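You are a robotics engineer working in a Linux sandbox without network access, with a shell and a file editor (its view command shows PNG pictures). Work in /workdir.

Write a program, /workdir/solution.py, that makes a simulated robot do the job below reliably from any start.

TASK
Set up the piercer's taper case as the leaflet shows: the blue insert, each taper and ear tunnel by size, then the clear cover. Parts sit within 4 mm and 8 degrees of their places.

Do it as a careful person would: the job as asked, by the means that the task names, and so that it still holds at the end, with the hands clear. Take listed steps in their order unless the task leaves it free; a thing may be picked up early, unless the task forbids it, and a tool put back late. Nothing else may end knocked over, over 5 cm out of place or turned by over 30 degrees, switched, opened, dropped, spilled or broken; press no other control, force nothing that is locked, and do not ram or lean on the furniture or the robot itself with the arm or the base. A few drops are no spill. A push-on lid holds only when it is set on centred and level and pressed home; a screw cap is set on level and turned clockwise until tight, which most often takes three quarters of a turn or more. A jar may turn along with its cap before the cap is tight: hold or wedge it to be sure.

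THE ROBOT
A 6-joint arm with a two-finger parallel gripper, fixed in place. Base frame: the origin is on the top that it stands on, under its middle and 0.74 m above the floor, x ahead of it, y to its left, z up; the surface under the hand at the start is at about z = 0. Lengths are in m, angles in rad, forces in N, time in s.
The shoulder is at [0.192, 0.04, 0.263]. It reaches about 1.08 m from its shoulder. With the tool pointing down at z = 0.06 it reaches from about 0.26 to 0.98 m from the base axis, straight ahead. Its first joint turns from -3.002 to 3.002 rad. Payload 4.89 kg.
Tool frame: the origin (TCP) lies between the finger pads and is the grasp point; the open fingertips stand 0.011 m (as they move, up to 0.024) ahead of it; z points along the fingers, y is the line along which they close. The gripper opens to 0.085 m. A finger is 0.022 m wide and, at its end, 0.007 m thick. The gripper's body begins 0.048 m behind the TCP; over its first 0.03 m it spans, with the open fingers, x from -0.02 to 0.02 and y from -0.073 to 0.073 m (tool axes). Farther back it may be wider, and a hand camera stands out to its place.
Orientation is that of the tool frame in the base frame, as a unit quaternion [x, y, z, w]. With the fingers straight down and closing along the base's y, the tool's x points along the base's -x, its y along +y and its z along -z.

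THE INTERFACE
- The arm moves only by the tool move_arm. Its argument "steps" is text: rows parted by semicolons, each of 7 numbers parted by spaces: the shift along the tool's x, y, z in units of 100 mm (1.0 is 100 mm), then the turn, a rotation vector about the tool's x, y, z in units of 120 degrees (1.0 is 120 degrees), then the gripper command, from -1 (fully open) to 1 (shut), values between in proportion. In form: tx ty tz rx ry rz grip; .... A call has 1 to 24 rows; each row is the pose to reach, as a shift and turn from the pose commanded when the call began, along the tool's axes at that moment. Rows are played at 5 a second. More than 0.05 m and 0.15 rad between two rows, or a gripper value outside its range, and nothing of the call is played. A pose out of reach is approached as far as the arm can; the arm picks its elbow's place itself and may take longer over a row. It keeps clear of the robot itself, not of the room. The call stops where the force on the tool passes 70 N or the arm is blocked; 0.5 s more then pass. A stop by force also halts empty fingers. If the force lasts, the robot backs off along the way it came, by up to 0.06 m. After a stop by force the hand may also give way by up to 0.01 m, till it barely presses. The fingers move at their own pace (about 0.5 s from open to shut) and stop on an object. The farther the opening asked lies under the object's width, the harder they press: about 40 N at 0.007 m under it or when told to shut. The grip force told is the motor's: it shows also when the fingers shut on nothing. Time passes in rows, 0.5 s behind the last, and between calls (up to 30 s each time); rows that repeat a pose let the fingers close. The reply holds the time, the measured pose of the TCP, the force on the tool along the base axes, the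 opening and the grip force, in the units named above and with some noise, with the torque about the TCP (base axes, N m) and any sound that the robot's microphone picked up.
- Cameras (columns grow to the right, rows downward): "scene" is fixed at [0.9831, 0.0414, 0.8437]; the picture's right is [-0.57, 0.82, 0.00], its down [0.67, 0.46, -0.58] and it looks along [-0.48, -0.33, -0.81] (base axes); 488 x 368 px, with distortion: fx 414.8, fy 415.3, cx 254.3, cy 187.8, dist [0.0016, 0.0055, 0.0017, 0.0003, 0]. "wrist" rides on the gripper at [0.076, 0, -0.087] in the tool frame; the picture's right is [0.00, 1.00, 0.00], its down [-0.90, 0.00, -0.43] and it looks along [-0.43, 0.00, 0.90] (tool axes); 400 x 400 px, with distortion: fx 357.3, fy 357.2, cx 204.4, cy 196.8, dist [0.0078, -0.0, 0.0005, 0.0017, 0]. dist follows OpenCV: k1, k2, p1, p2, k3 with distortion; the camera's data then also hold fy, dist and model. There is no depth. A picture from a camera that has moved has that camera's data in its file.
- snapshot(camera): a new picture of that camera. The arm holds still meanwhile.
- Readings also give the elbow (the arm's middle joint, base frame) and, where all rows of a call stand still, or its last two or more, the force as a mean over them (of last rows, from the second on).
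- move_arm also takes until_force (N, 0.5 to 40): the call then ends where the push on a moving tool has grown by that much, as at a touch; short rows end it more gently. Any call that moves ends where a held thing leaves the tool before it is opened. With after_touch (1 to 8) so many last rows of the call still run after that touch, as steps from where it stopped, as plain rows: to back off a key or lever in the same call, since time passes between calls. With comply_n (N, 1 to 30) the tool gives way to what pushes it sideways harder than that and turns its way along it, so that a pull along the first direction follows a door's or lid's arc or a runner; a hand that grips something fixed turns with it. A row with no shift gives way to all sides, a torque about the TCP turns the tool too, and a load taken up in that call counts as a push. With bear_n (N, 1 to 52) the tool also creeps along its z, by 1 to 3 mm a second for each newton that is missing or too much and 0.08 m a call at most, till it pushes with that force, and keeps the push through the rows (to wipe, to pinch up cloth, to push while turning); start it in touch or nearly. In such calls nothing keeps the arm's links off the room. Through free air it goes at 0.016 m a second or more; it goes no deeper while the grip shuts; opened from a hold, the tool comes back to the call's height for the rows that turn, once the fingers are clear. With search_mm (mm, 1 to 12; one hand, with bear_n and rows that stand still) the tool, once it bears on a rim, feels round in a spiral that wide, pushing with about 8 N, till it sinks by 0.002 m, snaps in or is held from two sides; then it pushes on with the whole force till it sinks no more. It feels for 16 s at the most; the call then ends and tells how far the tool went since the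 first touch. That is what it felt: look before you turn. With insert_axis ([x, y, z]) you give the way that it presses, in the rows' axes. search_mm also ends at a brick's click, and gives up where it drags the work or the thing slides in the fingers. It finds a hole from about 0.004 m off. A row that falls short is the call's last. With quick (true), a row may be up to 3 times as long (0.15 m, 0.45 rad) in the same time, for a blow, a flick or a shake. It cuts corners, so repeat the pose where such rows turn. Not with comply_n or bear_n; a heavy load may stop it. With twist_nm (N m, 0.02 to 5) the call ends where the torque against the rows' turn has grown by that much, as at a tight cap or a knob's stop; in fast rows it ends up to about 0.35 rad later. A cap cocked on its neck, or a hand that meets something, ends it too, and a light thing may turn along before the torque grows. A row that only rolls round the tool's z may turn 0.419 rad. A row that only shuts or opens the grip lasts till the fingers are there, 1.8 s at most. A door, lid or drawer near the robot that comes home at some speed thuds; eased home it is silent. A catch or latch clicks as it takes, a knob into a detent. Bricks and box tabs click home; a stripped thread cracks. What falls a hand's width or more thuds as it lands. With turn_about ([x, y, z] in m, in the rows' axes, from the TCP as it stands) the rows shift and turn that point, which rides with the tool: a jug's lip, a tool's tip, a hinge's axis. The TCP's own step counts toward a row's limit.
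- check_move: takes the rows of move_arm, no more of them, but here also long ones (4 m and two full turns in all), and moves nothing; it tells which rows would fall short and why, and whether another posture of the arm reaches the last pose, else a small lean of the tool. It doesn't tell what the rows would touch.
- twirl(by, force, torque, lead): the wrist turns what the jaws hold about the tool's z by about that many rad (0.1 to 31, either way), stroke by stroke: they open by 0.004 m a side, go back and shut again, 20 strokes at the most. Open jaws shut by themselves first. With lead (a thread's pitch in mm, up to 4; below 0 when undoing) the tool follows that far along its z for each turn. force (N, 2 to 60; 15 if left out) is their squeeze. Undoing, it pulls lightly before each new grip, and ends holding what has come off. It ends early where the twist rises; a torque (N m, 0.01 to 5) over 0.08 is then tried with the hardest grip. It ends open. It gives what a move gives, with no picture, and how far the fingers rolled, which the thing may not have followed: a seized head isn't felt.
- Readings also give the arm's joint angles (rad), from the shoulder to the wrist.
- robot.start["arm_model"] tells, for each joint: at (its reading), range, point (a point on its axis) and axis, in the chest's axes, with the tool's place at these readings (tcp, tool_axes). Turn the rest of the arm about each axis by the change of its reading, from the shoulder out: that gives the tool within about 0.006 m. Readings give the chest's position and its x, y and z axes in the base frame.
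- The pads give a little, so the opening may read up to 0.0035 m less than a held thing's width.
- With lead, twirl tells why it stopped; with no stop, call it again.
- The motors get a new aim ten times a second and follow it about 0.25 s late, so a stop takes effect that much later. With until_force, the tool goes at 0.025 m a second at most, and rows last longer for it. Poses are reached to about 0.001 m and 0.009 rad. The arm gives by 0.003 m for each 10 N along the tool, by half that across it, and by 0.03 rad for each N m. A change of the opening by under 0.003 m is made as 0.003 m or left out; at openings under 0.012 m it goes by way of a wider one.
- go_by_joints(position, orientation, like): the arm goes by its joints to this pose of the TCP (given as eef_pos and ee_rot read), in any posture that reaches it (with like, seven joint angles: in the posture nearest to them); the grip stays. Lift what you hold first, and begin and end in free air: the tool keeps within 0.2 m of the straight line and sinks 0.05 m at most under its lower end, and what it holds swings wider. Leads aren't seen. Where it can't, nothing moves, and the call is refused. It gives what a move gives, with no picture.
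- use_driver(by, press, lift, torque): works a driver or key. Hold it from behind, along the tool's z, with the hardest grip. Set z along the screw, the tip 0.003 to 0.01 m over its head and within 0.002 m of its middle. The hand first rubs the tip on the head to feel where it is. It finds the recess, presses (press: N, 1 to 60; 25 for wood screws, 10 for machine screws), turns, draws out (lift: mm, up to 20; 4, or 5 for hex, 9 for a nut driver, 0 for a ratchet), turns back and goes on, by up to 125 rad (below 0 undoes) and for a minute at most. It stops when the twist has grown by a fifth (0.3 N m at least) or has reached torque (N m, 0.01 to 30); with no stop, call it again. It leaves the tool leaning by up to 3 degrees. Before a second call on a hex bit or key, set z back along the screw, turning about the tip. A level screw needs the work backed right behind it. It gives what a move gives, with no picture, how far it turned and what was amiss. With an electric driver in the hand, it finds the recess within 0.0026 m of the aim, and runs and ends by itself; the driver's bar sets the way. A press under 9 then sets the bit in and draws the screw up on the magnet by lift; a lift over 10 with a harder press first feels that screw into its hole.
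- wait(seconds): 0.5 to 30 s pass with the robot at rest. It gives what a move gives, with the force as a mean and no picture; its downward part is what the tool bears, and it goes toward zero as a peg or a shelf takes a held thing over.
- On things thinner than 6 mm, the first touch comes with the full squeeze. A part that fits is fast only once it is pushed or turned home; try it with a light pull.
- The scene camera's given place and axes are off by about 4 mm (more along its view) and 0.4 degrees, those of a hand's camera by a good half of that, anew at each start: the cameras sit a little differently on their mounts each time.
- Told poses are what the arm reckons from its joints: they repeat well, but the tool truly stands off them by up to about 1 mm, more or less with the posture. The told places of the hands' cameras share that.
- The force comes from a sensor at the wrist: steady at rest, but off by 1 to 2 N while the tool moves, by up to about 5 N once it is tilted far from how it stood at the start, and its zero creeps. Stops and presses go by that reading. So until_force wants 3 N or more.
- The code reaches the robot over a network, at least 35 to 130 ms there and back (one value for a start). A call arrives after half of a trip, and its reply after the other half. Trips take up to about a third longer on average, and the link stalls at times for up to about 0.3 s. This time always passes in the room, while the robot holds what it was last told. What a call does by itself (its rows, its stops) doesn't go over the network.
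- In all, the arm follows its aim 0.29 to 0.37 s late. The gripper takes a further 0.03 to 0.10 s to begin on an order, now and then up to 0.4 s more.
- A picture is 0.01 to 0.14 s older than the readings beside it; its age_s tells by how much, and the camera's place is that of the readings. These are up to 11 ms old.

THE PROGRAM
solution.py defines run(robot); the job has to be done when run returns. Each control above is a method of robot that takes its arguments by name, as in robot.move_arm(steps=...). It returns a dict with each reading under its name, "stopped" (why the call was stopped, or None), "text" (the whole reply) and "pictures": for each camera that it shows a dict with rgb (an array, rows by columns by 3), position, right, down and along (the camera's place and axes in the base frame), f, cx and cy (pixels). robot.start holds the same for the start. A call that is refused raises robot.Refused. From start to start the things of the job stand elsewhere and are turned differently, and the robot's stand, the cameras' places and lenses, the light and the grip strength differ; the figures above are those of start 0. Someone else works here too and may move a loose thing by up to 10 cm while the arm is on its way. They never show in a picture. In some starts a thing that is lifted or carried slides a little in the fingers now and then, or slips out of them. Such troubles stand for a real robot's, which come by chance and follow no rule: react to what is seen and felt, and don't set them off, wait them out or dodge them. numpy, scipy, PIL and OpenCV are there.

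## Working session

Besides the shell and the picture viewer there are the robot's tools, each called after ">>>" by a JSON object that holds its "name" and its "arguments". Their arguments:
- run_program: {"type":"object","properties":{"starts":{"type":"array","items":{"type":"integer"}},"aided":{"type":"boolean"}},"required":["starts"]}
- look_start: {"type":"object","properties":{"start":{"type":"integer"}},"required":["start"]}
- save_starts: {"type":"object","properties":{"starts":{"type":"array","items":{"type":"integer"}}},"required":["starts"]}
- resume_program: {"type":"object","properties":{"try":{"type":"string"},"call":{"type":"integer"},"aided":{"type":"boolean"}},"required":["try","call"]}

Start 0 reads:
time: 0.0
eef_pos: [0.3515, -0.5066, 0.2584]
ee_rot: [0.0, 1.0, 0.001, 0.0]
contact_force: [0.0, 0.0, 0.0]
wrist_torque: [0.0, 0.0, 0.0]
width: 0.0852
grasp_force: 0.1
joint angles: [-1.279, 0.278, 0.0, 1.745, 2.021, 1.571, -1.279]
elbow: [0.1001, -0.1099, 0.672]
chest position: [0.0001, -0.0, 0.263]
chest axes: [[1.0, 0.0, 0.0], [0.0, 1.0, 0.0], [0.0, 0.0, 1.0]]
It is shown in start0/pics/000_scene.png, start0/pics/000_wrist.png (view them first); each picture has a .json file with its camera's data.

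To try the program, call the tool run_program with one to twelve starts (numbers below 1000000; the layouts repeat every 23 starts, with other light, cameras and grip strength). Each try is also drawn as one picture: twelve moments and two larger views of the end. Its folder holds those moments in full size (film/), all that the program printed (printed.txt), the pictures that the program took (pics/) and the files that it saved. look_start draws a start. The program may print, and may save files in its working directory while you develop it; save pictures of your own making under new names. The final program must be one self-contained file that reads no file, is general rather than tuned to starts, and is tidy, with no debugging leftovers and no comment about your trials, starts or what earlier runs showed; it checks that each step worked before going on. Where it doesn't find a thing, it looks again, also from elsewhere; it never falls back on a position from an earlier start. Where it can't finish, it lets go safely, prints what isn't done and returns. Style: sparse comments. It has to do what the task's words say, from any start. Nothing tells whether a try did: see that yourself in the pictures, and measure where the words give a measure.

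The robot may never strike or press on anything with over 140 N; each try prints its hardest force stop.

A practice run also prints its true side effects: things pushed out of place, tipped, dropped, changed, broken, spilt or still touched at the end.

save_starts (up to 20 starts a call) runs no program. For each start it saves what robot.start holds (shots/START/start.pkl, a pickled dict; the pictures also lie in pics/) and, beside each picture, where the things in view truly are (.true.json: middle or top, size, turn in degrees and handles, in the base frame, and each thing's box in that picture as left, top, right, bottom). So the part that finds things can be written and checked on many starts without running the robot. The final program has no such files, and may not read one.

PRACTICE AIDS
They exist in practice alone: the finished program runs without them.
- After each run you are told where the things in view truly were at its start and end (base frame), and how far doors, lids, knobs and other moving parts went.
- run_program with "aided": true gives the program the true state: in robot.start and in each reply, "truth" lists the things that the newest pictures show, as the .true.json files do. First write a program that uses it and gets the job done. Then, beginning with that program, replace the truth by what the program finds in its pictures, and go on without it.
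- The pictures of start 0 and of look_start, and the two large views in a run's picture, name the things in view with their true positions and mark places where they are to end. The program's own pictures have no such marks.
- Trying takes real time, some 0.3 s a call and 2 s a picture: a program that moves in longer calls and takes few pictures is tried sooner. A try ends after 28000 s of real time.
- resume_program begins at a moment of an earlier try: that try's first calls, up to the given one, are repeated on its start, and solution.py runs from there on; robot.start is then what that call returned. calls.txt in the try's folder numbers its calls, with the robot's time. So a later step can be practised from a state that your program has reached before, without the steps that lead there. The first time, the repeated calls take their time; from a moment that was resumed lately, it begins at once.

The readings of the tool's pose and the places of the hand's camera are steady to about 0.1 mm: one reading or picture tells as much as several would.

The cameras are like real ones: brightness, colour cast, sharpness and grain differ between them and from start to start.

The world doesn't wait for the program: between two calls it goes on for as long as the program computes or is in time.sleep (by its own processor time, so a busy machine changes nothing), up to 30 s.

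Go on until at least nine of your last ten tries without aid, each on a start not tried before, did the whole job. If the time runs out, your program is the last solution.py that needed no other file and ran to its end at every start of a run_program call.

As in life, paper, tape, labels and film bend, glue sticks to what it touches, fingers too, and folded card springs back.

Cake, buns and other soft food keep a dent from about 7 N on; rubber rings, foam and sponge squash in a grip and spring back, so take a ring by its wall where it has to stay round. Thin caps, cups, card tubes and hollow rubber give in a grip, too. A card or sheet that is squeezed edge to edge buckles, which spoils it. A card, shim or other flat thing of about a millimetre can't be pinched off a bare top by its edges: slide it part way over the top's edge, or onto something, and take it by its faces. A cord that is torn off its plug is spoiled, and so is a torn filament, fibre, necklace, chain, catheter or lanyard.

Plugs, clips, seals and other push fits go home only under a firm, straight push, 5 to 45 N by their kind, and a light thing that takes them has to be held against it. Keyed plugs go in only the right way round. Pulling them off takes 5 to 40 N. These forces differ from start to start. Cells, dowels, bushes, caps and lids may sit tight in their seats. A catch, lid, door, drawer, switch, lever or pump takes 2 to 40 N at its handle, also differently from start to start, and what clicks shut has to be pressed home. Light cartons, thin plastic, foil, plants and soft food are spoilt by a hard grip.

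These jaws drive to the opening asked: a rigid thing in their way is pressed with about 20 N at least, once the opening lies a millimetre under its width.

```bash
cd /workdir; ls -laR . | head -50; cat start0/pics/*.json; nproc; free -g; python3 --version
```

```text
.:
total 16
drwxr-xr-x  4 agent agent 4096 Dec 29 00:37 .
drwxr-xr-x 22 root  root  4096 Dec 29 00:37 ..
drwxr-xr-x  2 agent agent 4096 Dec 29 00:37 pics
drwxr-xr-x  3 agent agent 4096 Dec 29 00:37 start0

./pics:
total 8
drwxr-xr-x 2 agent agent 4096 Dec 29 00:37 .
drwxr-xr-x 4 agent agent 4096 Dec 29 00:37 ..

./start0:
total 12
drwxr-xr-x 3 agent agent 4096 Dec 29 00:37 .
drwxr-xr-x 4 agent agent 4096 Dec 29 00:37 ..
drwxr-xr-x 2 agent agent 4096 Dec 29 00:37 pics

./start0/pics:
total 540
drwxr-xr-x 2 agent agent   4096 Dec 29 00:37 .
drwxr-xr-x 3 agent agent   4096 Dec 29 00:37 ..
-rw-r--r-- 1 agent agent    272 Jan  1  1970 000_scene.json
-rw-r--r-- 1 agent agent 322886 Jan  1  1970 000_scene.png
-rw-r--r-- 1 agent agent    270 Jan  1  1970 000_wrist.json
-rw-r--r-- 1 agent agent 210750 Jan  1  1970 000_wrist.png
{"position": [0.9831, 0.0414, 0.8437], "right": [-0.567, 0.8237, 0.0], "down": [0.6708, 0.4618, -0.5803], "along": [-0.478, -0.329, -0.8144], "f": 414.8, "cx": 254.3, "cy": 187.8, "fy": 415.3, "dist": [0.0016, 0.0055, 0.0017, 0.0003, 0], "model": "radial", "age_s": 0.099}{"position": [0.2777, -0.5063, 0.3446], "right": [-0.0006, 1.0, 0.0015], "down": [0.903, -0.0001, 0.4298], "along": [0.4298, 0.0015, -0.903], "f": 357.3, "cx": 204.4, "cy": 196.8, "fy": 357.2, "dist": [0.0078, -0.0, 0.0005, 0.0017, 0], "model": "radial", "age_s": 0.085}2
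               total        used        free      shared  buff/cache   available
Mem:               3           0           3           0           0           3
Swap:              0           0           0
Python 3.13.15
```

View /workdir/start0/pics/000_scene.png

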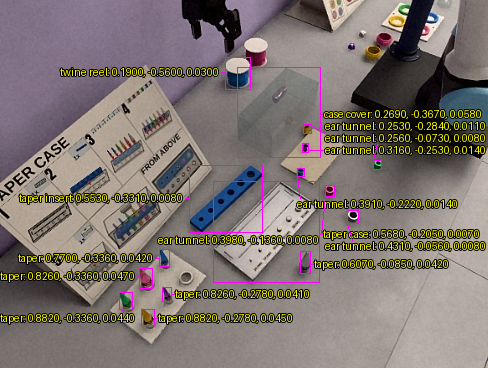

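View /workdir/start0/pics/000_wrist.png

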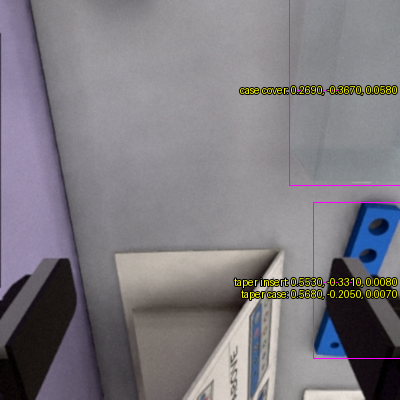

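>>> {"name": "save_starts", "arguments": {"starts": [0,1,2,3,4,5,6,7,8,9,10,11]}}

```text
shots/0: start.pkl, pics/000_scene.true.json, pics/000_wrist.true.json
shots/1: start.pkl, pics/000_scene.true.json, pics/000_wrist.true.json
shots/2: start.pkl, pics/000_scene.true.json, pics/000_wrist.true.json
shots/3: start.pkl, pics/000_scene.true.json, pics/000_wrist.true.json
shots/4: start.pkl, pics/000_scene.true.json, pics/000_wrist.true.json
shots/5: start.pkl, pics/000_scene.true.json, pics/000_wrist.true.json
shots/6: start.pkl, pics/000_scene.true.json, pics/000_wrist.true.json
shots/7: start.pkl, pics/000_scene.true.json, pics/000_wrist.true.json
shots/8: start.pkl, pics/000_scene.true.json, pics/000_wrist.true.json
shots/9: start.pkl, pics/000_scene.true.json, pics/000_wrist.true.json
shots/10: start.pkl, pics/000_scene.true.json, pics/000_wrist.true.json
shots/11: start.pkl, pics/000_scene.true.json, pics/000_wrist.true.json
```

>>> {"name": "look_start", "arguments": {"start": 1}}

```text
time: 0.0
eef_pos: [0.489, 0.2064, 0.2616]
ee_rot: [0.0, 1.0, 0.0, 0.0]
contact_force: [0.0, 0.0, 0.0]
wrist_torque: [0.0, 0.0, 0.0]
width: 0.0851
grasp_force: 0.0
joint angles: [0.164, 0.026, 0.0, 2.035, 2.061, 1.571, 0.164]
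elbow: [0.07, 0.009, 0.6879]
chest position: [-0.0002, -0.0, 0.263]
chest axes: [[1.0, 0.0, 0.0], [0.0, 1.0, 0.0], [0.0, 0.0, 1.0]]
pictures: runs/002_start1/pics/000_scene.png, runs/002_start1/pics/000_wrist.png
```

```bash
cd /workdir; cat shots/0/pics/000_scene.true.json; echo; python3 -c "
import pickle
s=pickle.load(open('shots/0/start.pkl','rb'))
for k,v in s.items():
    if k=='pictures':
        for c,p in v.items(): print(c,{a:(b if a!='rgb' else b.shape) for a,b in p.items()})
    else: print(k,v)
"; pip list 2>/dev/null
```

```text
{"time_s": 0.0, "things": [{"name": "taper case", "centre": [0.568, -0.205, 0.007], "size": [0.242, 0.116, 0.014], "yaw": 174.0, "tilt": 0, "foot_top_z": [0.0, 0.014], "box": [213, 181, 319, 282]}, {"name": "taper insert", "centre": [0.553, -0.331, 0.008], "size": [0.214, 0.038, 0.015], "yaw": 173.0, "tilt": 0, "foot_top_z": [0.0, 0.015], "box": [189, 165, 262, 232]}, {"name": "taper", "centre": [0.826, -0.278, 0.041], "size": [0.012, 0.012, 0.07], "yaw": 180.0, "tilt": 0, "foot_top_z": [0.006, 0.076], "box": [162, 287, 171, 301]}, {"name": "ear tunnel", "centre": [0.316, -0.253, 0.014], "size": [0.014, 0.013, 0.016], "yaw": 177.0, "tilt": 0, "foot_top_z": [0.006, 0.022], "box": [302, 143, 308, 152]}, {"name": "taper", "centre": [0.77, -0.336, 0.042], "size": [0.014, 0.014, 0.073], "yaw": 180.0, "tilt": 0, "foot_top_z": [0.006, 0.079], "box": [159, 249, 169, 266]}, {"name": "ear tunnel", "centre": [0.391, -0.222, 0.014], "size": [0.016, 0.015, 0.016], "yaw": 112.0, "tilt": 0, "foot_top_z": [0.006, 0.022], "box": [297, 168, 304, 176]}, {"name": "taper", "centre": [0.882, -0.336, 0.044], "size": [0.016, 0.016, 0.076], "yaw": 180.0, "tilt": 0, "foot_top_z": [0.006, 0.082], "box": [119, 292, 132, 309]}, {"name": "ear tunnel", "centre":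 [0.256, -0.073, 0.008], "size": [0.018, 0.017, 0.016], "yaw": -42.0, "tilt": 0, "foot_top_z": [0.0, 0.016], "box": [373, 160, 381, 169]}, {"name": "taper", "centre": [0.882, -0.278, 0.045], "size": [0.018, 0.018, 0.078], "yaw": 180.0, "tilt": 0, "foot_top_z": [0.006, 0.084], "box": [141, 309, 154, 325]}, {"name": "ear tunnel", "centre": [0.253, -0.284, 0.011], "size": [0.02, 0.019, 0.016], "yaw": -114.0, "tilt": 22, "foot_top_z": [-0.001, 0.023], "box": [303, 124, 311, 133]}, {"name": "taper", "centre": [0.826, -0.336, 0.047], "size": [0.02, 0.02, 0.081], "yaw": 180.0, "tilt": 0, "foot_top_z": [0.006, 0.087], "box": [139, 268, 152, 288]}, {"name": "ear tunnel", "centre": [0.398, -0.136, 0.008], "size": [0.022, 0.021, 0.016], "yaw": -43.0, "tilt": 0, "foot_top_z": [0.0, 0.016], "box": [325, 185, 334, 196]}, {"name": "taper", "centre": [0.607, -0.085, 0.042], "size": [0.022, 0.022, 0.084], "yaw": 74.0, "tilt": 0, "foot_top_z": [0.0, 0.084], "box": [300, 251, 310, 273]}, {"name": "ear tunnel", "centre": [0.431, -0.056, 0.008], "size": [0.024, 0.022, 0.016], "yaw": -114.0, "tilt": 0, "foot_top_z": [0.0, 0.016], "box": [347, 210, 358, 223]}, {"name": "case cover", "centre": [0.269, -0.367, 0.058], "size": [0.233, 0.107, 0.116], "yaw": 179.0, "tilt": 0, "foot_top_z": [0.0, 0.116], "box": [237, 67, 320, 157]}, {"name": "twine reel", "centre": [0.19, -0.56, 0.03], "size": [0.072, 0.072, 0.06], "yaw": 130.0, "tilt": 0, "foot_top_z": [0.0, 0.06], "box": [225, 57, 250, 89]}]}
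stopped None
text time: 0.0
eef_pos: [0.3515, -0.5066, 0.2584]
ee_rot: [0.0, 1.0, 0.001, 0.0]
contact_force: [0.0, 0.0, 0.0]
wrist_torque: [0.0, 0.0, 0.0]
width: 0.0852
grasp_force: 0.1
joint angles: [-1.279, 0.278, 0.0, 1.745, 2.021, 1.571, -1.279]
elbow: [0.1001, -0.1099, 0.672]
chest position: [0.0001, -0.0, 0.263]
chest axes: [[1.0, 0.0, 0.0], [0.0, 1.0, 0.0], [0.0, 0.0, 1.0]]
time 0.0
eef_pos [0.3515, -0.5066, 0.2584]
ee_rot [0.0, 1.0, 0.001, 0.0]
contact_force [0.0, 0.0, 0.0]
wrist_torque [0.0, 0.0, 0.0]
width 0.0852
grasp_force 0.1
joint angles [-1.279, 0.278, 0.0, 1.745, 2.021, 1.571, -1.279]
elbow [0.1001, -0.1099, 0.672]
chest position [0.0001, -0.0, 0.263]
chest axes [[1.0, 0.0, 0.0], [0.0, 1.0, 0.0], [0.0, 0.0, 1.0]]
scene {'position': array([0.9831, 0.0414, 0.8437]), 'right': array([-0.567 ,  0.8237,  0.    ]), 'down': array([ 0.6708,  0.4618, -0.5803]), 'along': array([-0.478 , -0.329 , -0.8144]), 'f': 414.8, 'cx': 254.3, 'cy': 187.8, 'fy': 415.3, 'dist': array([0.0016, 0.0055, 0.0017, 0.0003, 0.    ]), 'model': 'radial', 'age_s': 0.099, 'rgb': (368, 488, 3)}
wrist {'position': array([ 0.2777, -0.5063,  0.3446]), 'right': array([-6.0e-04,  1.0e+00,  1.5e-03]), 'down': array([ 9.030e-01, -1.000e-04,  4.298e-01]), 'along': array([ 0.4298,  0.0015, -0.903 ]), 'f': 357.3, 'cx': 204.4, 'cy': 196.8, 'fy': 357.2, 'dist': array([ 0.0078, -0.    ,  0.0005,  0.0017,  0.    ]), 'model': 'radial', 'age_s': 0.085, 'rgb': (400, 400, 3)}
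arm_model {'at': [-1.27985, 0.27768, 0.0, 1.74498, 2.02161, 1.57097, -1.2795], 'range': [[-2.96706, 2.96706], [-1.65806, 1.95477], [0.0, 0.0], [0.03491, 2.86234], [-1.15192, 4.76475], [-2.96706, 2.96706], [-3.05433, 3.05433]], 'point': [[0.06, 0.0, 0.0], [0.1922, 0.0396, 0.0], [0.1922, 0.0396, 0.0], [0.1001, -0.1096, 0.4087], [0.2013, -0.4474, 0.2376], [0.323, -0.411, 0.2376], [0.3516, -0.5067, 0.1374]], 'axis': [[0.0, 0.0, 1.0], [0.958, 0.2869, 0.0], [0.0, 0.0, 0.0], [0.958, 0.2869, 0.0], [-0.958, -0.2869, 0.0], [-0.2869, 0.958, 0.0011], [-0.0004, 0.001, -1.0]], 'slides': [False, False, False, False, False, False, False], 'tcp': [0.3516, -0.5066, -0.0046], 'tool_axes': [[-1.0, 0.0002, 0.0004], [0.0002, 1.0, 0.001], [-0.0004, 0.001, -1.0]]}
```

View /workdir/runs/002_start1/pics/000_scene.png

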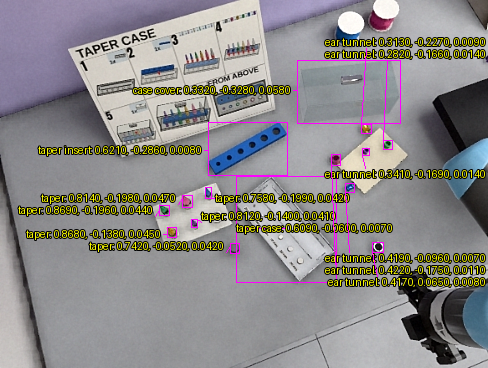

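>>> {"name": "save_starts", "arguments": {"starts": [12,13,14,15,16,17,18,19,20,21,22]}}

```text
shots/12: start.pkl, pics/000_scene.true.json, pics/000_wrist.true.json
shots/13: start.pkl, pics/000_scene.true.json, pics/000_wrist.true.json
shots/14: start.pkl, pics/000_scene.true.json, pics/000_wrist.true.json
shots/15: start.pkl, pics/000_scene.true.json, pics/000_wrist.true.json
shots/16: start.pkl, pics/000_scene.true.json, pics/000_wrist.true.json
shots/17: start.pkl, pics/000_scene.true.json, pics/000_wrist.true.json
shots/18: start.pkl, pics/000_scene.true.json, pics/000_wrist.true.json
shots/19: start.pkl, pics/000_scene.true.json, pics/000_wrist.true.json
shots/20: start.pkl, pics/000_scene.true.json, pics/000_wrist.true.json
shots/21: start.pkl, pics/000_scene.true.json, pics/000_wrist.true.json
shots/22: start.pkl, pics/000_scene.true.json, pics/000_wrist.true.json
```

View /workdir/v/a.png

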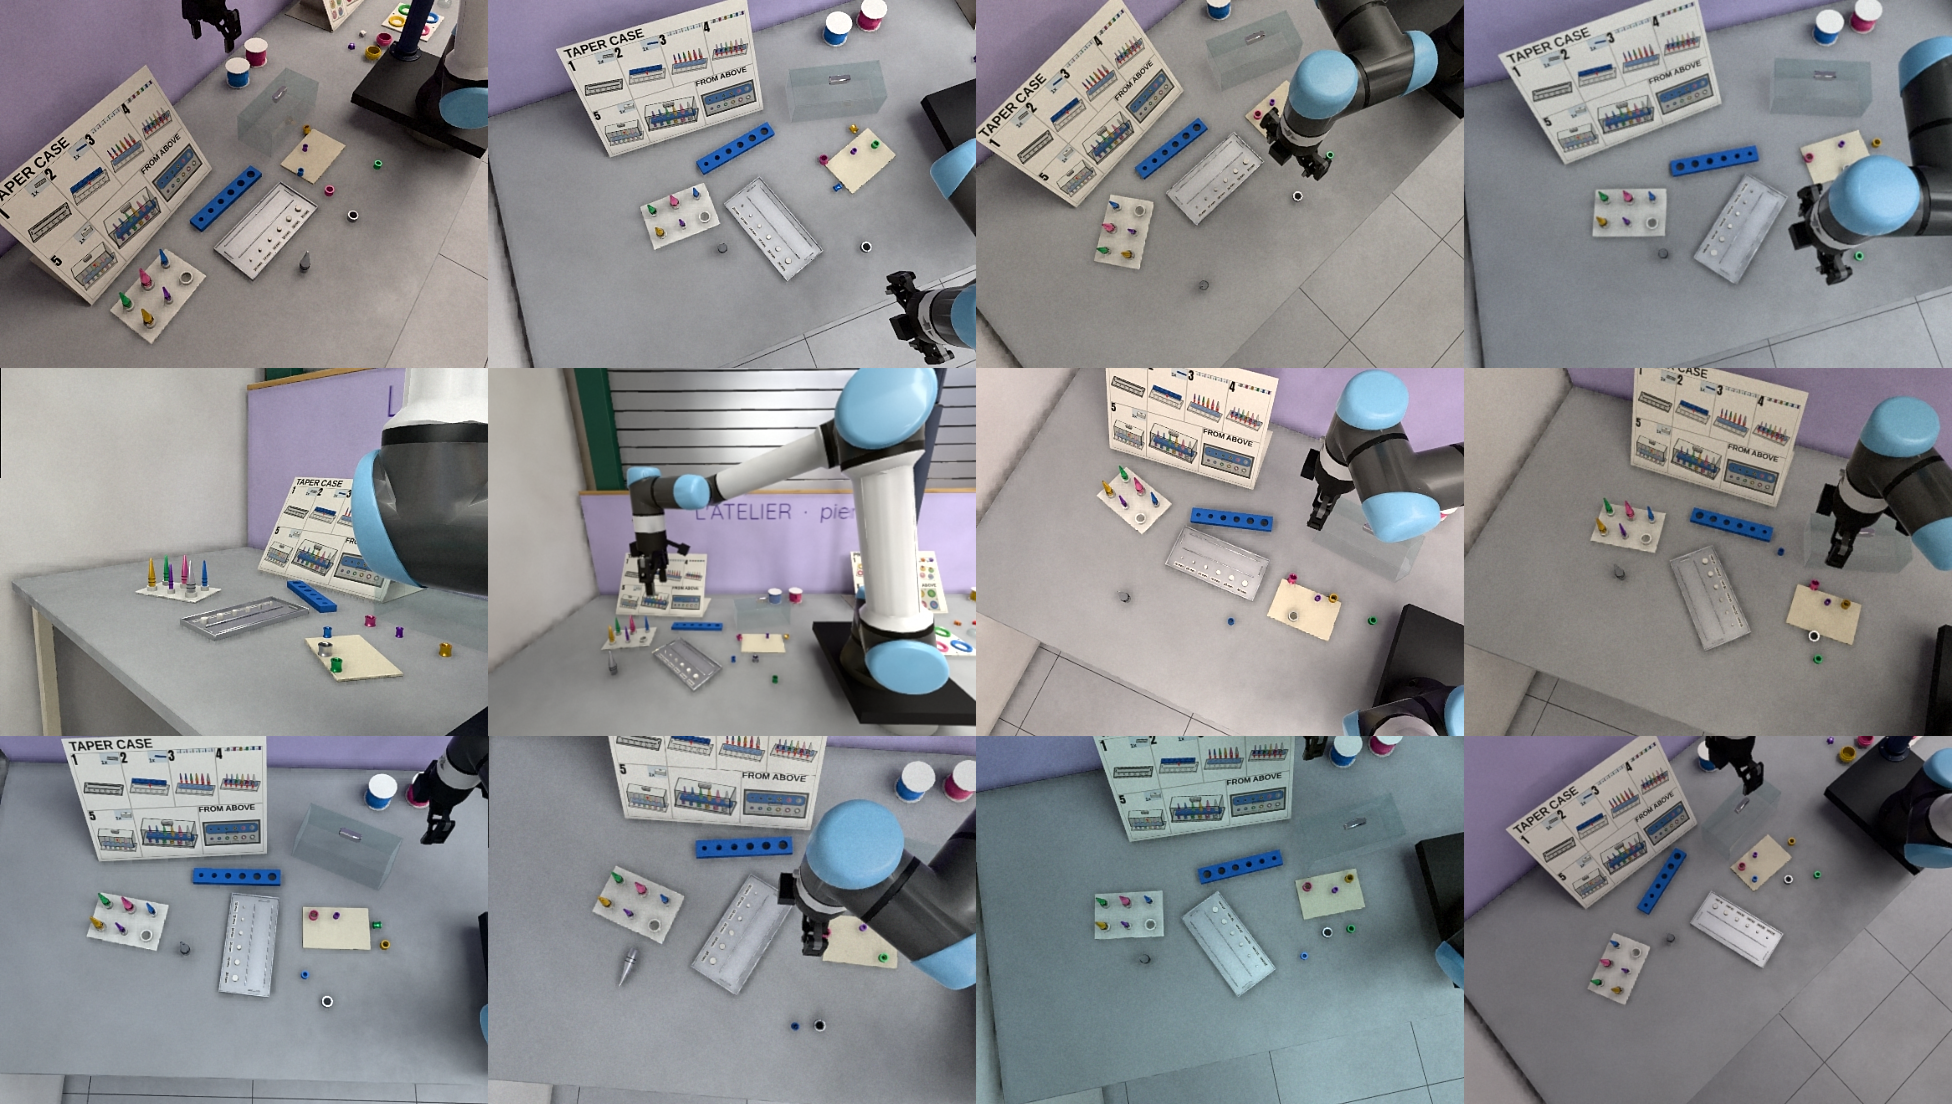

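View /workdir/v/b.png

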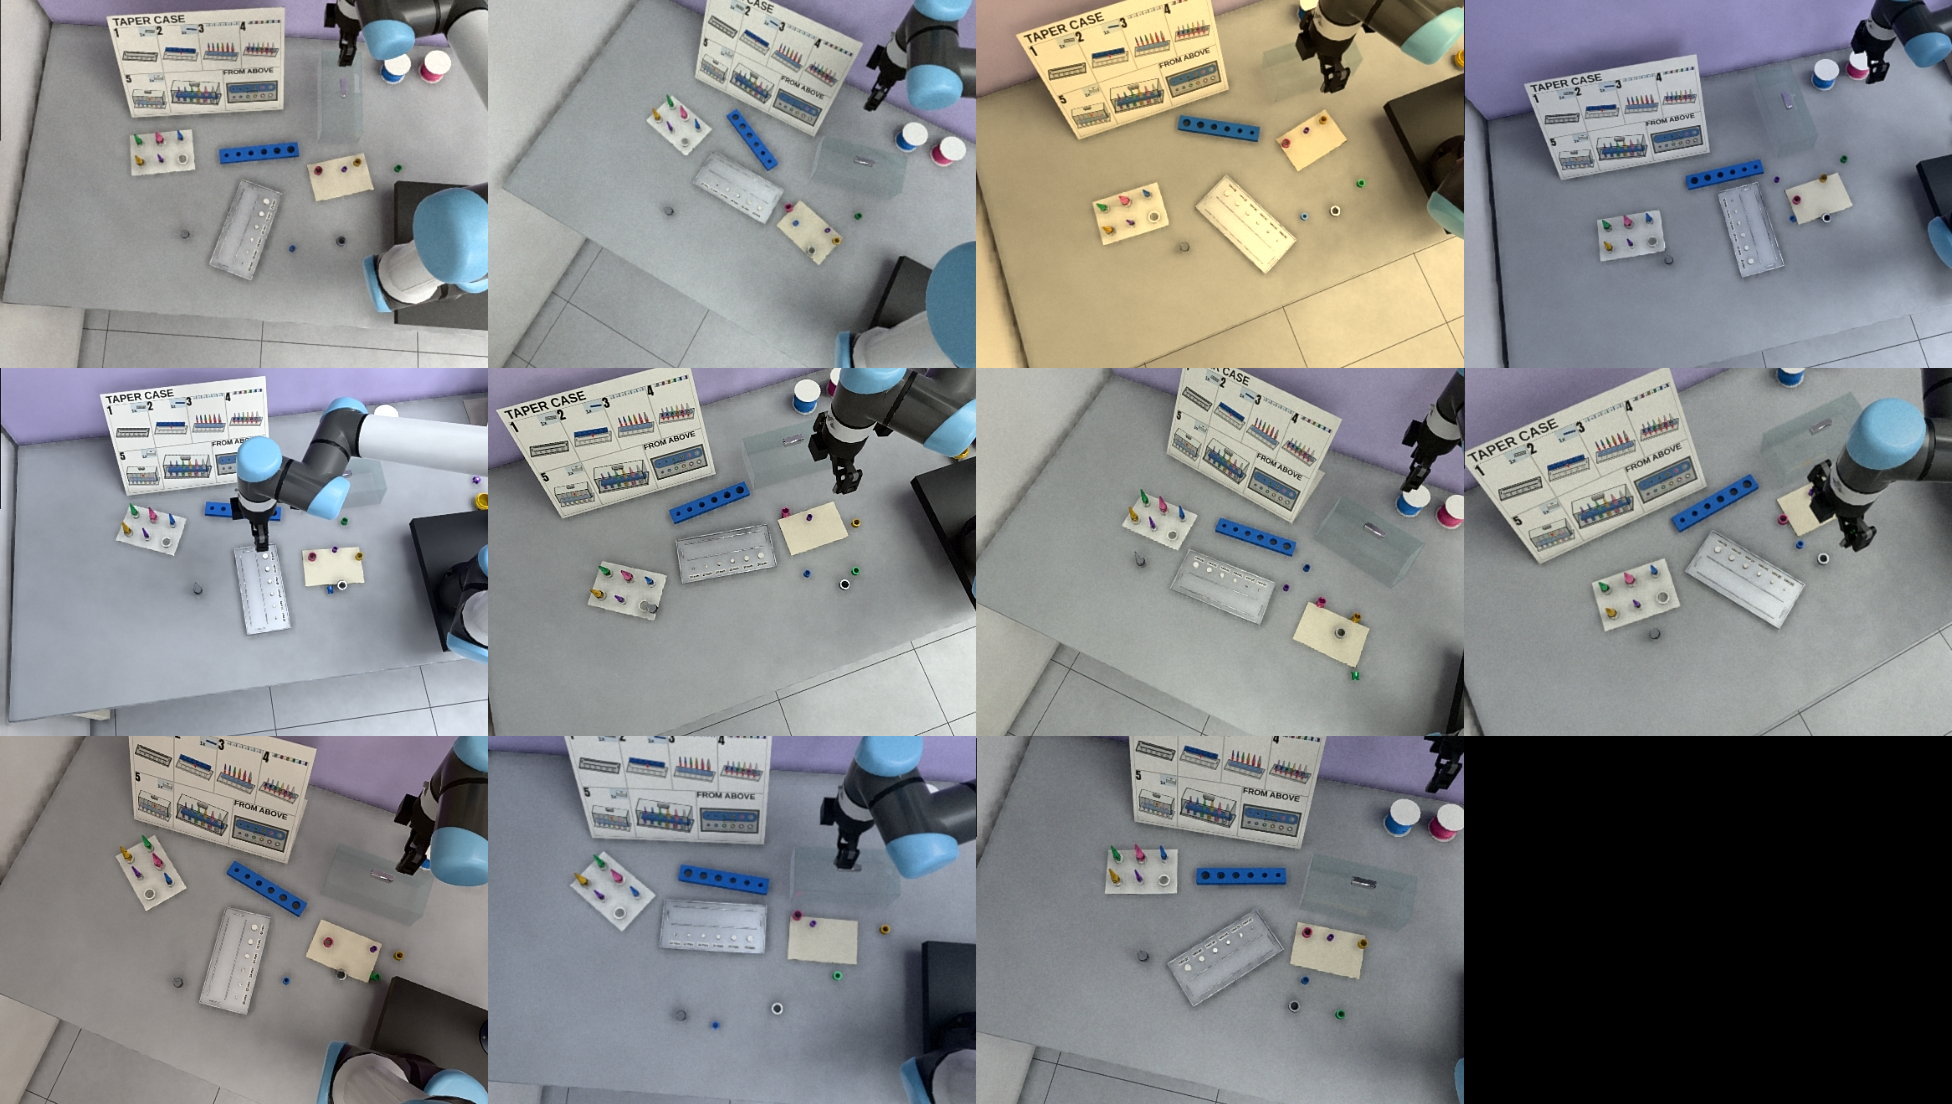

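View /workdir/v/s1.png

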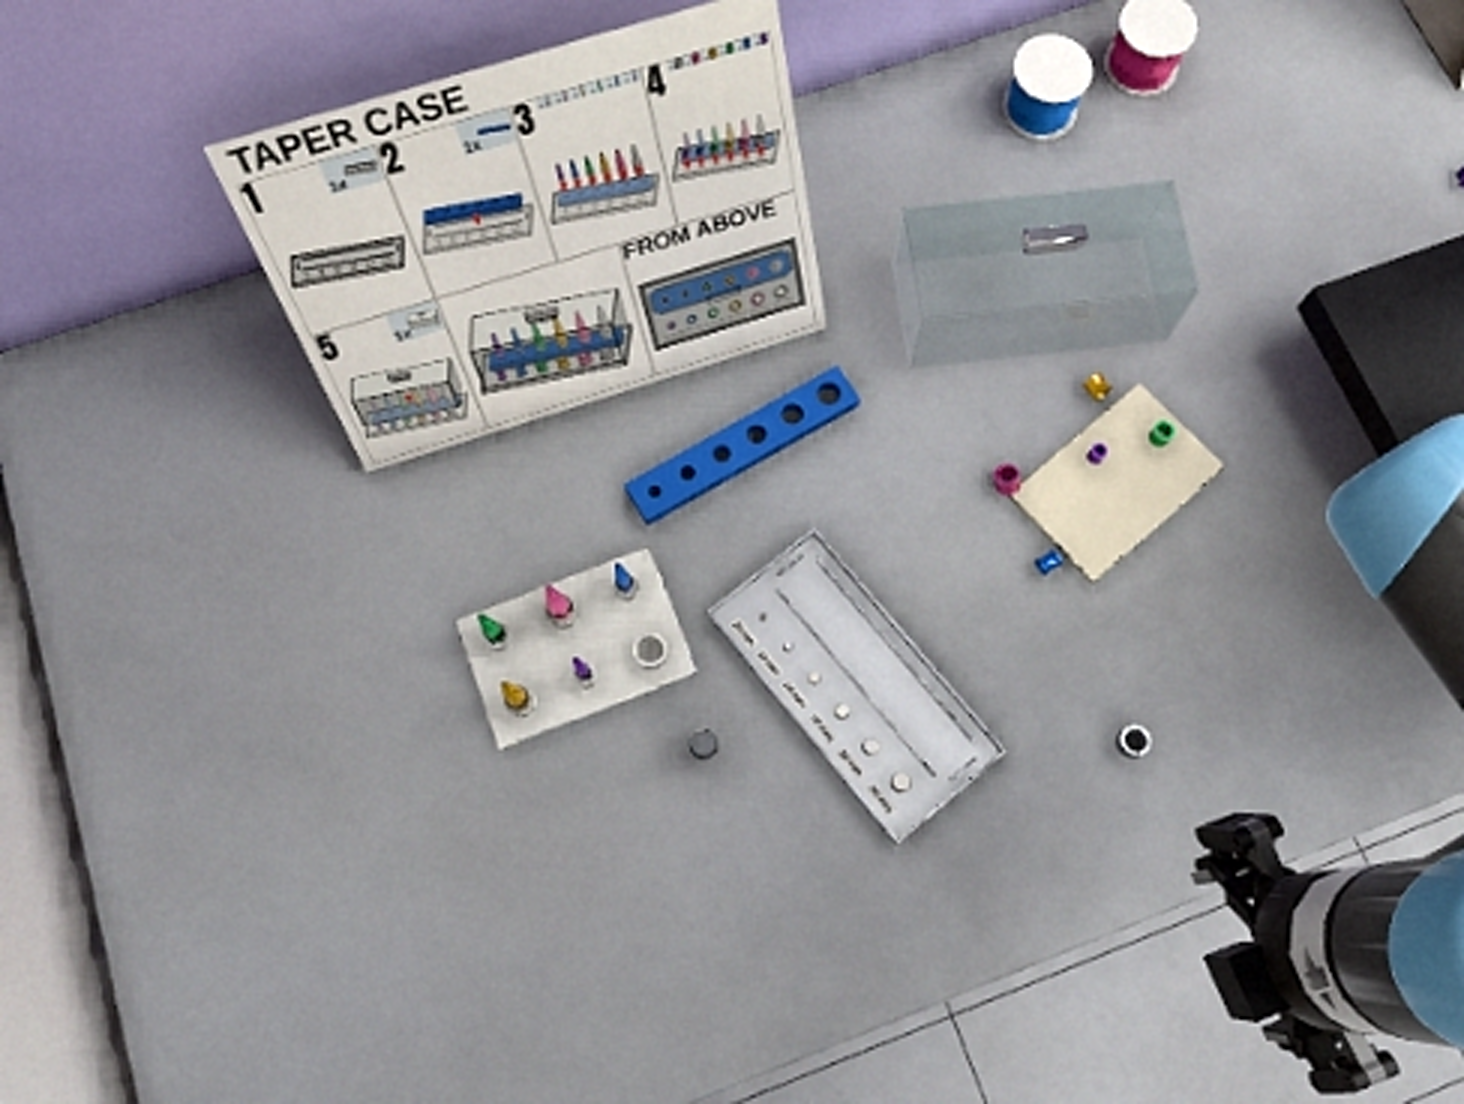

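```bash
cd /workdir; cat > tab.py <<'E'
import json,pickle,sys
for s in map(int,sys.argv[1:]):
    st=pickle.load(open(f'shots/{s}/start.pkl','rb'))
    T={}
    for c in ('scene','wrist'):
        for t in json.load(open(f'shots/{s}/pics/000_{c}.true.json'))['things']:
            T[(t['name'],tuple(t['centre']))]=t
    print('start',s,st['eef_pos'],st['ee_rot'],'cam',st['pictures']['scene']['position'])
    o=''
    for t in T.values():
        if t['name']=='twine reel': continue
        n={'taper case':'CASE','taper insert':'INS','taper':'T','ear tunnel':'e','case cover':'COV'}.get(t['name'],t['name'])
        if n in 'Te': n+=str(round(t['size'][0]*1000))
        o+=f" {n}({t['centre'][0]*1000:.0f},{t['centre'][1]*1000:.0f},{t['centre'][2]*1000:.0f}" + (f" y{t['yaw']:.0f}" if n[0] not in 'Te' or t['tilt'] else '') + (f" TILT{t['tilt']}" if t['tilt'] else '')+')'
    print(o)
E
python3 tab.py $(seq 0 22)
```

```text
start 0 [0.3515, -0.5066, 0.2584] [0.0, 1.0, 0.001, 0.0] cam [0.9831 0.0414 0.8437]
 CASE(568,-205,7 y174) INS(553,-331,8 y173) T12(826,-278,41) e14(316,-253,14) T14(770,-336,42) e16(391,-222,14) T16(882,-336,44) e18(256,-73,8) T18(882,-278,45) e20(253,-284,11 y-114 TILT22) T20(826,-336,47) e22(398,-136,8) T22(607,-85,42) e24(431,-56,8) COV(269,-367,58 y179)
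start 1 [0.489, 0.2064, 0.2616] [0.0, 1.0, 0.0, 0.0] cam [0.7541 0.102  1.0276]
 CASE(609,-60,7 y108) INS(621,-286,8 y-169) T12(812,-140,41) e14(341,-169,14) T14(758,-199,42) e16(419,-96,7 y103 TILT90) T16(869,-196,44) e18(282,-166,14) T18(868,-138,45) e20(313,-227,9 y-168 TILT90) T20(814,-198,47) e22(422,-175,11 y-67 TILT21) T22(742,-52,42) e24(417,65,8) COV(332,-328,58 y166)
start 2 [0.6, -0.0749, 0.274] [-0.001, 1.0, 0.0, 0.0] cam [0.8392 0.0155 0.9859]
 CASE(692,-198,7 y-180) INS(721,-336,8 y177) T12(935,-232,41) e14(439,-244,14) T14(925,-312,42) T16(1015,-245,44) e18(435,-35,8) T18(980,-199,45) T20(970,-279,47) e22(493,-245,14) T22(896,-20,42) e24(575,-16,8) COV(383,-376,58 y160) drip board(439,-217,3 y179)
start 3 [0.6328, -0.0054, 0.3272] [-0.001, 1.0, 0.0, 0.0] cam [0.8188 0.0609 1.025 ]
 CASE(705,-110,7 y43) INS(723,-286,8 y-4) T12(960,-187,41) e14(409,-244,14) T14(891,-229,42) e16(529,-124,8) T16(999,-258,44) e18(463,27,8) T18(1014,-202,45) e20(322,-226,8) T20(945,-244,47) e22(498,-231,14) T22(896,-96,42) COV(425,-390,58 y162) drip board(428,-218,3 y-177)
start 4 [0.3157, -0.4416, 0.317] [0.0, 1.0, 0.0, 0.0] cam [-0.0134  0.4139  0.3119]
 CASE(695,-147,7 y91) INS(717,-351,8 y-24) T12(936,-112,41) e14(446,-303,8) T14(908,-188,42) e16(517,-188,14) T16(1011,-142,44) e18(416,-96,14) T18(987,-89,45) e20(351,-292,8) T20(959,-165,47) e22(517,-312,8) T22(885,-135,48) e24(467,-128,14) COV(426,-406,58 y0)
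start 5 [0.6416, -0.0628, 0.3164] [0.0, 1.0, 0.0, 0.0] cam [0.4    0.4988 0.5617]
 CASE(604,-132,7 y139) INS(603,-328,8 y178) T12(851,-230,41) T14(803,-294,42) e16(441,-134,8) T16(914,-280,44) e18(309,-49,8) T18(906,-222,45) e20(235,-254,9 y-97 TILT90) T20(858,-287,47) e22(422,-248,11 y-98 TILT20) T22(824,-84,42) e24(365,-135,8) COV(326,-379,58 y11) drying rack(854,-258,9 y-173)
start 6 [0.4215, -0.2535, 0.3412] [0.0, 1.0, 0.0, 0.0] cam [0.4468 0.1023 1.0415]
 CASE(600,-157,7 y180) INS(613,-279,8 y-164) T12(887,-202,41) e14(334,-169,14) T14(816,-241,42) e16(509,-32,8) T16(923,-274,44) e18(193,-171,8) T18(940,-219,45) e20(299,-184,14) T20(869,-257,47) e22(409,-191,12 y-4 TILT27) T22(771,19,42) e24(374,-103,14) COV(278,-350,58 y-5) drip board(354,-133,3 y-180)
start 7 [0.4416, -0.2134, 0.332] [0.0, 1.0, -0.001, -0.001] cam [0.5313 0.1606 0.9927]
 CASE(659,-144,7 y-49) INS(667,-345,8 y2) T12(915,-226,41) e14(385,-217,14) T14(867,-291,42) e16(525,-311,8) T16(978,-277,44) e18(375,-80,8) T18(971,-219,45) e20(343,-225,14) T20(922,-284,47) e22(425,-250,12 y36 TILT25) T22(881,-123,42) e24(397,-128,11 y34 TILT19) COV(359,-372,58 y-165) drip board(386,-190,3 y179)
start 8 [0.3246, -0.3527, 0.2519] [-0.001, 1.0, -0.002, 0.002] cam [0.655  0.1155 1.0234]
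 CASE(664,-157,7 y85) INS(700,-325,8 y-180) T12(962,-177,41) e14(460,-228,14) T14(897,-225,42) e16(536,-84,8) T16(1007,-244,44) e18(363,-209,8 y97 TILT90) T18(1017,-187,45) e20(348,-160,8) T20(952,-235,47) e22(514,-228,14) T22(813,-135,42) e24(487,-25,8) COV(439,-393,58 y157)
start 9 [0.5446, -0.1926, 0.3367] [0.0, 1.0, 0.0, 0.0] cam [ 0.6257 -0.0489  1.0084]
 CASE(643,-197,7 y62) INS(657,-390,8 y-173) T12(889,-219,41) e14(389,-227,14) T14(816,-253,42) e16(522,-10,8) T16(921,-293,44) e18(344,-166,14) T18(942,-238,45) T20(869,-273,47) e22(469,-211,14) T22(886,-105,11 y163 TILT90) e24(472,-15,8) COV(366,-362,58 y168) drip board(390,-200,3 y178)
start 10 [0.4106, -0.4322, 0.2688] [-0.001, 1.0, 0.0, 0.0] cam [0.6497 0.0171 1.0222]
 CASE(637,-80,7 y-65) INS(568,-263,8 y2) T12(871,-170,41) e14(348,-156,14) T14(807,-219,42) e16(460,-11,8) T16(917,-236,44) e18(332,-53,8) T18(926,-179,45) e20(306,-178,14) T20(862,-228,47) e22(414,-178,14) T22(841,-80,42) e24(391,-56,8) COV(293,-284,58 y-174) leaflet(618,-471,133 y177)
start 11 [0.4363, -0.3143, 0.3247] [0.0, 1.0, 0.0, 0.0] cam [0.7924 0.0255 1.0047]
 CASE(604,-104,7 y-75) INS(665,-357,8 y-163) T12(907,-219,41) e14(410,-228,14) T14(882,-295,42) e16(464,-174,14) T16(983,-247,44) e18(318,-59,8) T18(958,-195,45) e20(298,-185,8) T20(933,-271,47) e22(464,-228,14) T22(760,-207,42) e24(392,-107,8) COV(369,-336,58 y-174) drip board(410,-201,3 y180)
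start 12 [0.3318, -0.4527, 0.331] [0.0, 1.0, 0.0, 0.0] cam [0.4855 0.1283 1.3326]
 CASE(521,-85,7 y-106) INS(501,-294,8 y-171) T12(760,-251,41) e14(270,-262,14) T14(715,-317,42) e16(398,-41,8) T16(825,-298,44) e18(125,-276,8) T18(815,-241,45) e20(236,-284,14) T20(770,-308,47) e22(340,-253,14) T22(678,-58,42) e24(273,-69,8) COV(294,-452,58 y-88)
start 13 [0.4104, -0.4982, 0.2495] [-0.001, 1.0, 0.0, 0.0] cam [0.4837 0.0195 0.9928]
 CASE(616,-190,7 y179) INS(651,-338,8 y-26) T12(877,-246,41) e14(335,-199,14) T14(810,-290,42) e16(422,-174,14) T16(919,-315,44) e18(274,-279,8) T18(932,-258,45) e20(301,-184,14) T20(864,-302,47) e22(459,-204,12 y152 TILT26) T22(751,-31,42) e24(350,-126,14) COV(342,-390,58 y-166)
start 14 [0.3653, -0.2727, 0.3176] [0.0, 1.0, 0.0, 0.0] cam [0.6679 0.0332 1.0533]
 CASE(579,-73,7 y-65) INS(551,-332,8 y-30) T12(842,-174,41) e14(339,-242,14) T14(783,-229,42) e16(435,-35,8) T16(894,-235,44) e18(265,-61,8) T18(898,-178,45) e20(286,-253,14) T20(839,-232,47) e22(403,-229,14) T22(740,-72,42) e24(357,-20,8) COV(267,-399,58 y179) drip board(334,-216,3 y-169)
start 15 [0.2625, -0.4493, 0.2385] [0.0, 1.0, 0.0, 0.0] cam [0.7801 0.1721 1.3375]
 CASE(616,-164,7 y92) INS(646,-329,8 y0) T12(932,-190,41) e14(509,-282,8) T14(873,-244,42) e16(497,-163,10 y-23 TILT25) T16(984,-251,44) e18(310,-299,8) T18(988,-193,45) e20(385,-255,14) T20(928,-248,47) e22(473,-211,14) T22(843,-126,42) e24(410,-146,12 y113 TILT21) COV(443,-464,58 y93)
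start 16 [0.5697, -0.1582, 0.3053] [0.0, 1.0, 0.0, 0.0] cam [0.6355 0.2891 1.3279]
 CASE(564,-110,7 y-89) INS(585,-341,8 y168) T12(858,-295,41) e14(350,-189,14) T14(784,-327,42) e16(383,-79,7 y0 TILT90) T16(887,-371,44) e18(306,-272,8) T18(909,-317,45) e20(288,-161,14) T20(835,-349,47) e22(415,-177,14) T22(733,-122,42) e24(351,-88,13 y-149 TILT29) COV(309,-367,58 y1) drip board(363,-146,3 y176)
start 17 [0.4165, -0.2247, 0.2926] [0.0, 1.0, 0.0, 0.0] cam [0.6985 0.0767 1.0135]
 CASE(645,-210,7 y171) INS(641,-356,8 y-177) T12(923,-178,41) e14(410,-228,14) T14(845,-197,42) e16(470,-92,8) T16(939,-257,44) e18(353,-58,8) T18(970,-208,45) e20(300,-175,8) T20(892,-227,47) e22(463,-263,11 y-122 TILT19) T22(857,-131,48) e24(393,-35,8) COV(399,-403,58 y178) drip board(410,-201,3 y-180)
start 18 [0.4082, -0.48, 0.2363] [-0.001, 1.0, 0.001, 0.0] cam [0.5656 0.1336 0.9746]
 CASE(709,-142,7 y1) INS(687,-300,8 y-176) T12(944,-213,41) e14(562,-201,8) T14(887,-270,42) e16(533,-272,8) T16(999,-272,44) e18(340,-66,8 y20 TILT90) T18(1000,-214,45) e20(379,-197,11 y19 TILT23) T20(943,-271,47) e22(470,-199,11 y-171 TILT22) T22(926,-112,42) e24(403,-146,14) COV(421,-386,58 y-13)
start 19 [0.5123, -0.121, 0.2829] [0.0, 1.0, 0.0, 0.0] cam [0.8133 0.0427 1.0459]
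 CASE(648,-152,7 y-60) INS(621,-341,8 y-177) T12(883,-207,41) e14(413,-256,14) T14(819,-255,42) e16(501,-160,8) T16(929,-273,44) T18(938,-216,45) T20(874,-264,47) e22(504,-231,8) T22(878,-134,42) e24(473,-106,8) COV(349,-354,58 y179) drip board(413,-229,3 y179)
start 20 [0.2472, -0.4057, 0.2978] [0.0, 1.0, 0.0, 0.0] cam [0.3817 0.0051 1.0175]
 CASE(497,-137,7 y-83) INS(493,-330,8 y169) T12(802,-242,41) e14(198,-279,14) T14(722,-255,42) e16(366,-132,8) T16(811,-322,44) e18(174,-218,11 y-1 TILT22) T18(847,-276,45) e20(136,-287,8) T20(767,-288,47) e22(304,-255,14) T22(600,-34,42) e24(251,-194,12 y-156 TILT24) COV(248,-420,58 y-179)
start 21 [0.3696, -0.3648, 0.2488] [-0.001, 1.0, -0.001, 0.0] cam [ 0.5296 -0.0166  1.0288]
 CASE(609,-231,7 y-179) INS(595,-347,8 y-5) T12(874,-278,41) e14(380,-254,14) T14(795,-292,42) e16(585,-9,8) T16(885,-358,44) e18(320,-138,8) T18(919,-312,45) e20(213,-254,8) T20(840,-325,47) e22(417,-271,14) T22(662,-24,42) e24(451,-55,8) COV(320,-363,58 y-178) drip board(354,-220,3 y179)
start 22 [0.3579, -0.5233, 0.2736] [0.0, 1.0, 0.001, -0.001] cam [0.619  0.0933 1.0228]
 CASE(684,-134,7 y45) INS(691,-335,8 y13) T12(923,-269,41) e14(460,-228,14) T14(882,-339,42) e16(499,-119,8) T16(991,-313,44) e18(412,-62,8) T18(977,-257,45) e20(386,-229,14) T20(936,-326,47) e22(514,-228,14) T22(864,-91,42) e24(513,-57,8) COV(424,-335,58 y178)
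```

```bash
cd /workdir; cat > base0.py <<'E'
import numpy as np, cv2, pickle, time
from scipy.spatial.transform import Rotation as Rot
def down(yaw, pitch=0.0):
    """yaw 0: camera towards the base; pitch>0 tips the fingers towards the heading"""
    R0=np.array([[-1,0,0],[0,1,0],[0,0,-1.]])
    return Rot.from_euler('z',yaw).as_matrix()@Rot.from_euler('y',-pitch).as_matrix()@R0
class Arm:
    def __init__(s,robot):
        s.r=robot; s.last=robot.start; s.g=-1; s.n=0
    @property
    def p(s): return np.array(s.last['eef_pos'])
    @property
    def R(s): return Rot.from_quat(s.last['ee_rot']).as_matrix()
    def go(s,p,R=None,g=None,step=0.045,**kw):
        R=s.R if R is None else R
        if g is not None: s.g=g
        while True:
            d=s.R.T@(np.array(p)-s.p); w=Rot.from_matrix(s.R.T@R).as_rotvec()
            n=max(1,int(np.ceil(max(np.linalg.norm(d)/step,np.linalg.norm(w)/0.14))))
            rows=[np.r_[d*k/n*10,w*k/n/np.radians(120),s.g] for k in range(1,min(n,23)+1)]
            rows.append(rows[-1])
            t=time.time()
            s.last=s.r.move_arm(steps=';'.join(' '.join(f'{x:.5f}' for x in r) for r in rows),**kw)
            print('move',np.round(p,4),'->',s.p,s.last['stopped'],list(s.last.get('pictures',{})),round(time.time()-t,2),s.last['time'],s.last['contact_force'],s.last['width'])
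            if n<=23 or s.last['stopped']: break
        return s.last
    def snap(s,name,cam='wrist'):
        r=s.r.snapshot(camera=cam)
        pickle.dump(r,open(f'{name}.pkl','wb'))
        return r
    def look(s,tgt,dist,yaw,pitch,name):
        R=down(yaw,pitch)
        p=np.array(tgt)-R@(np.array([0.076,0,-0.087])+dist*np.array([-0.43,0,0.903]))
        s.go(p,R)
        return s.snap(name)
E
cat base0.py > solution.py; cat >> solution.py <<'E'
def run(robot):
    a=Arm(robot)
    print(robot.start['truth'][:2])
    a.go([0.4,-0.3,0.3],down(0))
    print(a.last['text']); print(a.last.keys())
    a.go([0.55,-0.1,0.3],down(-np.pi/2))
    a.look([0.60,-0.47,0.14],0.42,-np.pi/2,0.55,'leaf')
    a.look([0.70,-0.47,0.17],0.25,-np.pi/2,0.55,'leaf1')
    a.look([0.52,-0.47,0.17],0.25,-np.pi/2,0.55,'leaf2')
    a.look([0.60,-0.44,0.08],0.25,-np.pi/2,0.45,'leaf3')
    a.look([0.48,-0.44,0.08],0.22,-np.pi/2,0.45,'leaf4')
    a.look([0.568,-0.22,0.0],0.30,-np.pi/2,0,'case')
    a.look([0.62,-0.205,0.0],0.17,-np.pi/2,0,'case1')
    a.look([0.50,-0.205,0.0],0.17,-np.pi/2,0,'case2')
    a.look([0.553,-0.32,0.0],0.25,-np.pi/2,0,'ins')
    a.look([0.607,-0.085,0.04],0.22,-np.pi/2,0,'steel')
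    a.go([0.6,-0.1,0.25],down(0))
    a.look([0.826,-0.3,0.04],0.26,0,0,'rack')
    a.look([0.826,-0.3,0.04],0.24,0,0.5,'rack1')
    a.go([0.6,-0.1,0.25],down(0))
    a.look([0.42,-0.1,0.0],0.17,0,0,'tun')
    a.go([0.42,-0.1,0.25],down(-np.pi/2))
    a.look([0.3,-0.25,0.0],0.3,-np.pi/2,0,'tun1')
    a.look([0.269,-0.367,0.08],0.3,-np.pi/2,0,'cov')
    print(a.last['text'])
    print(robot.check_move(steps='0 3 0 0 0 0 -1'))
E
```

```text
(no output)
```

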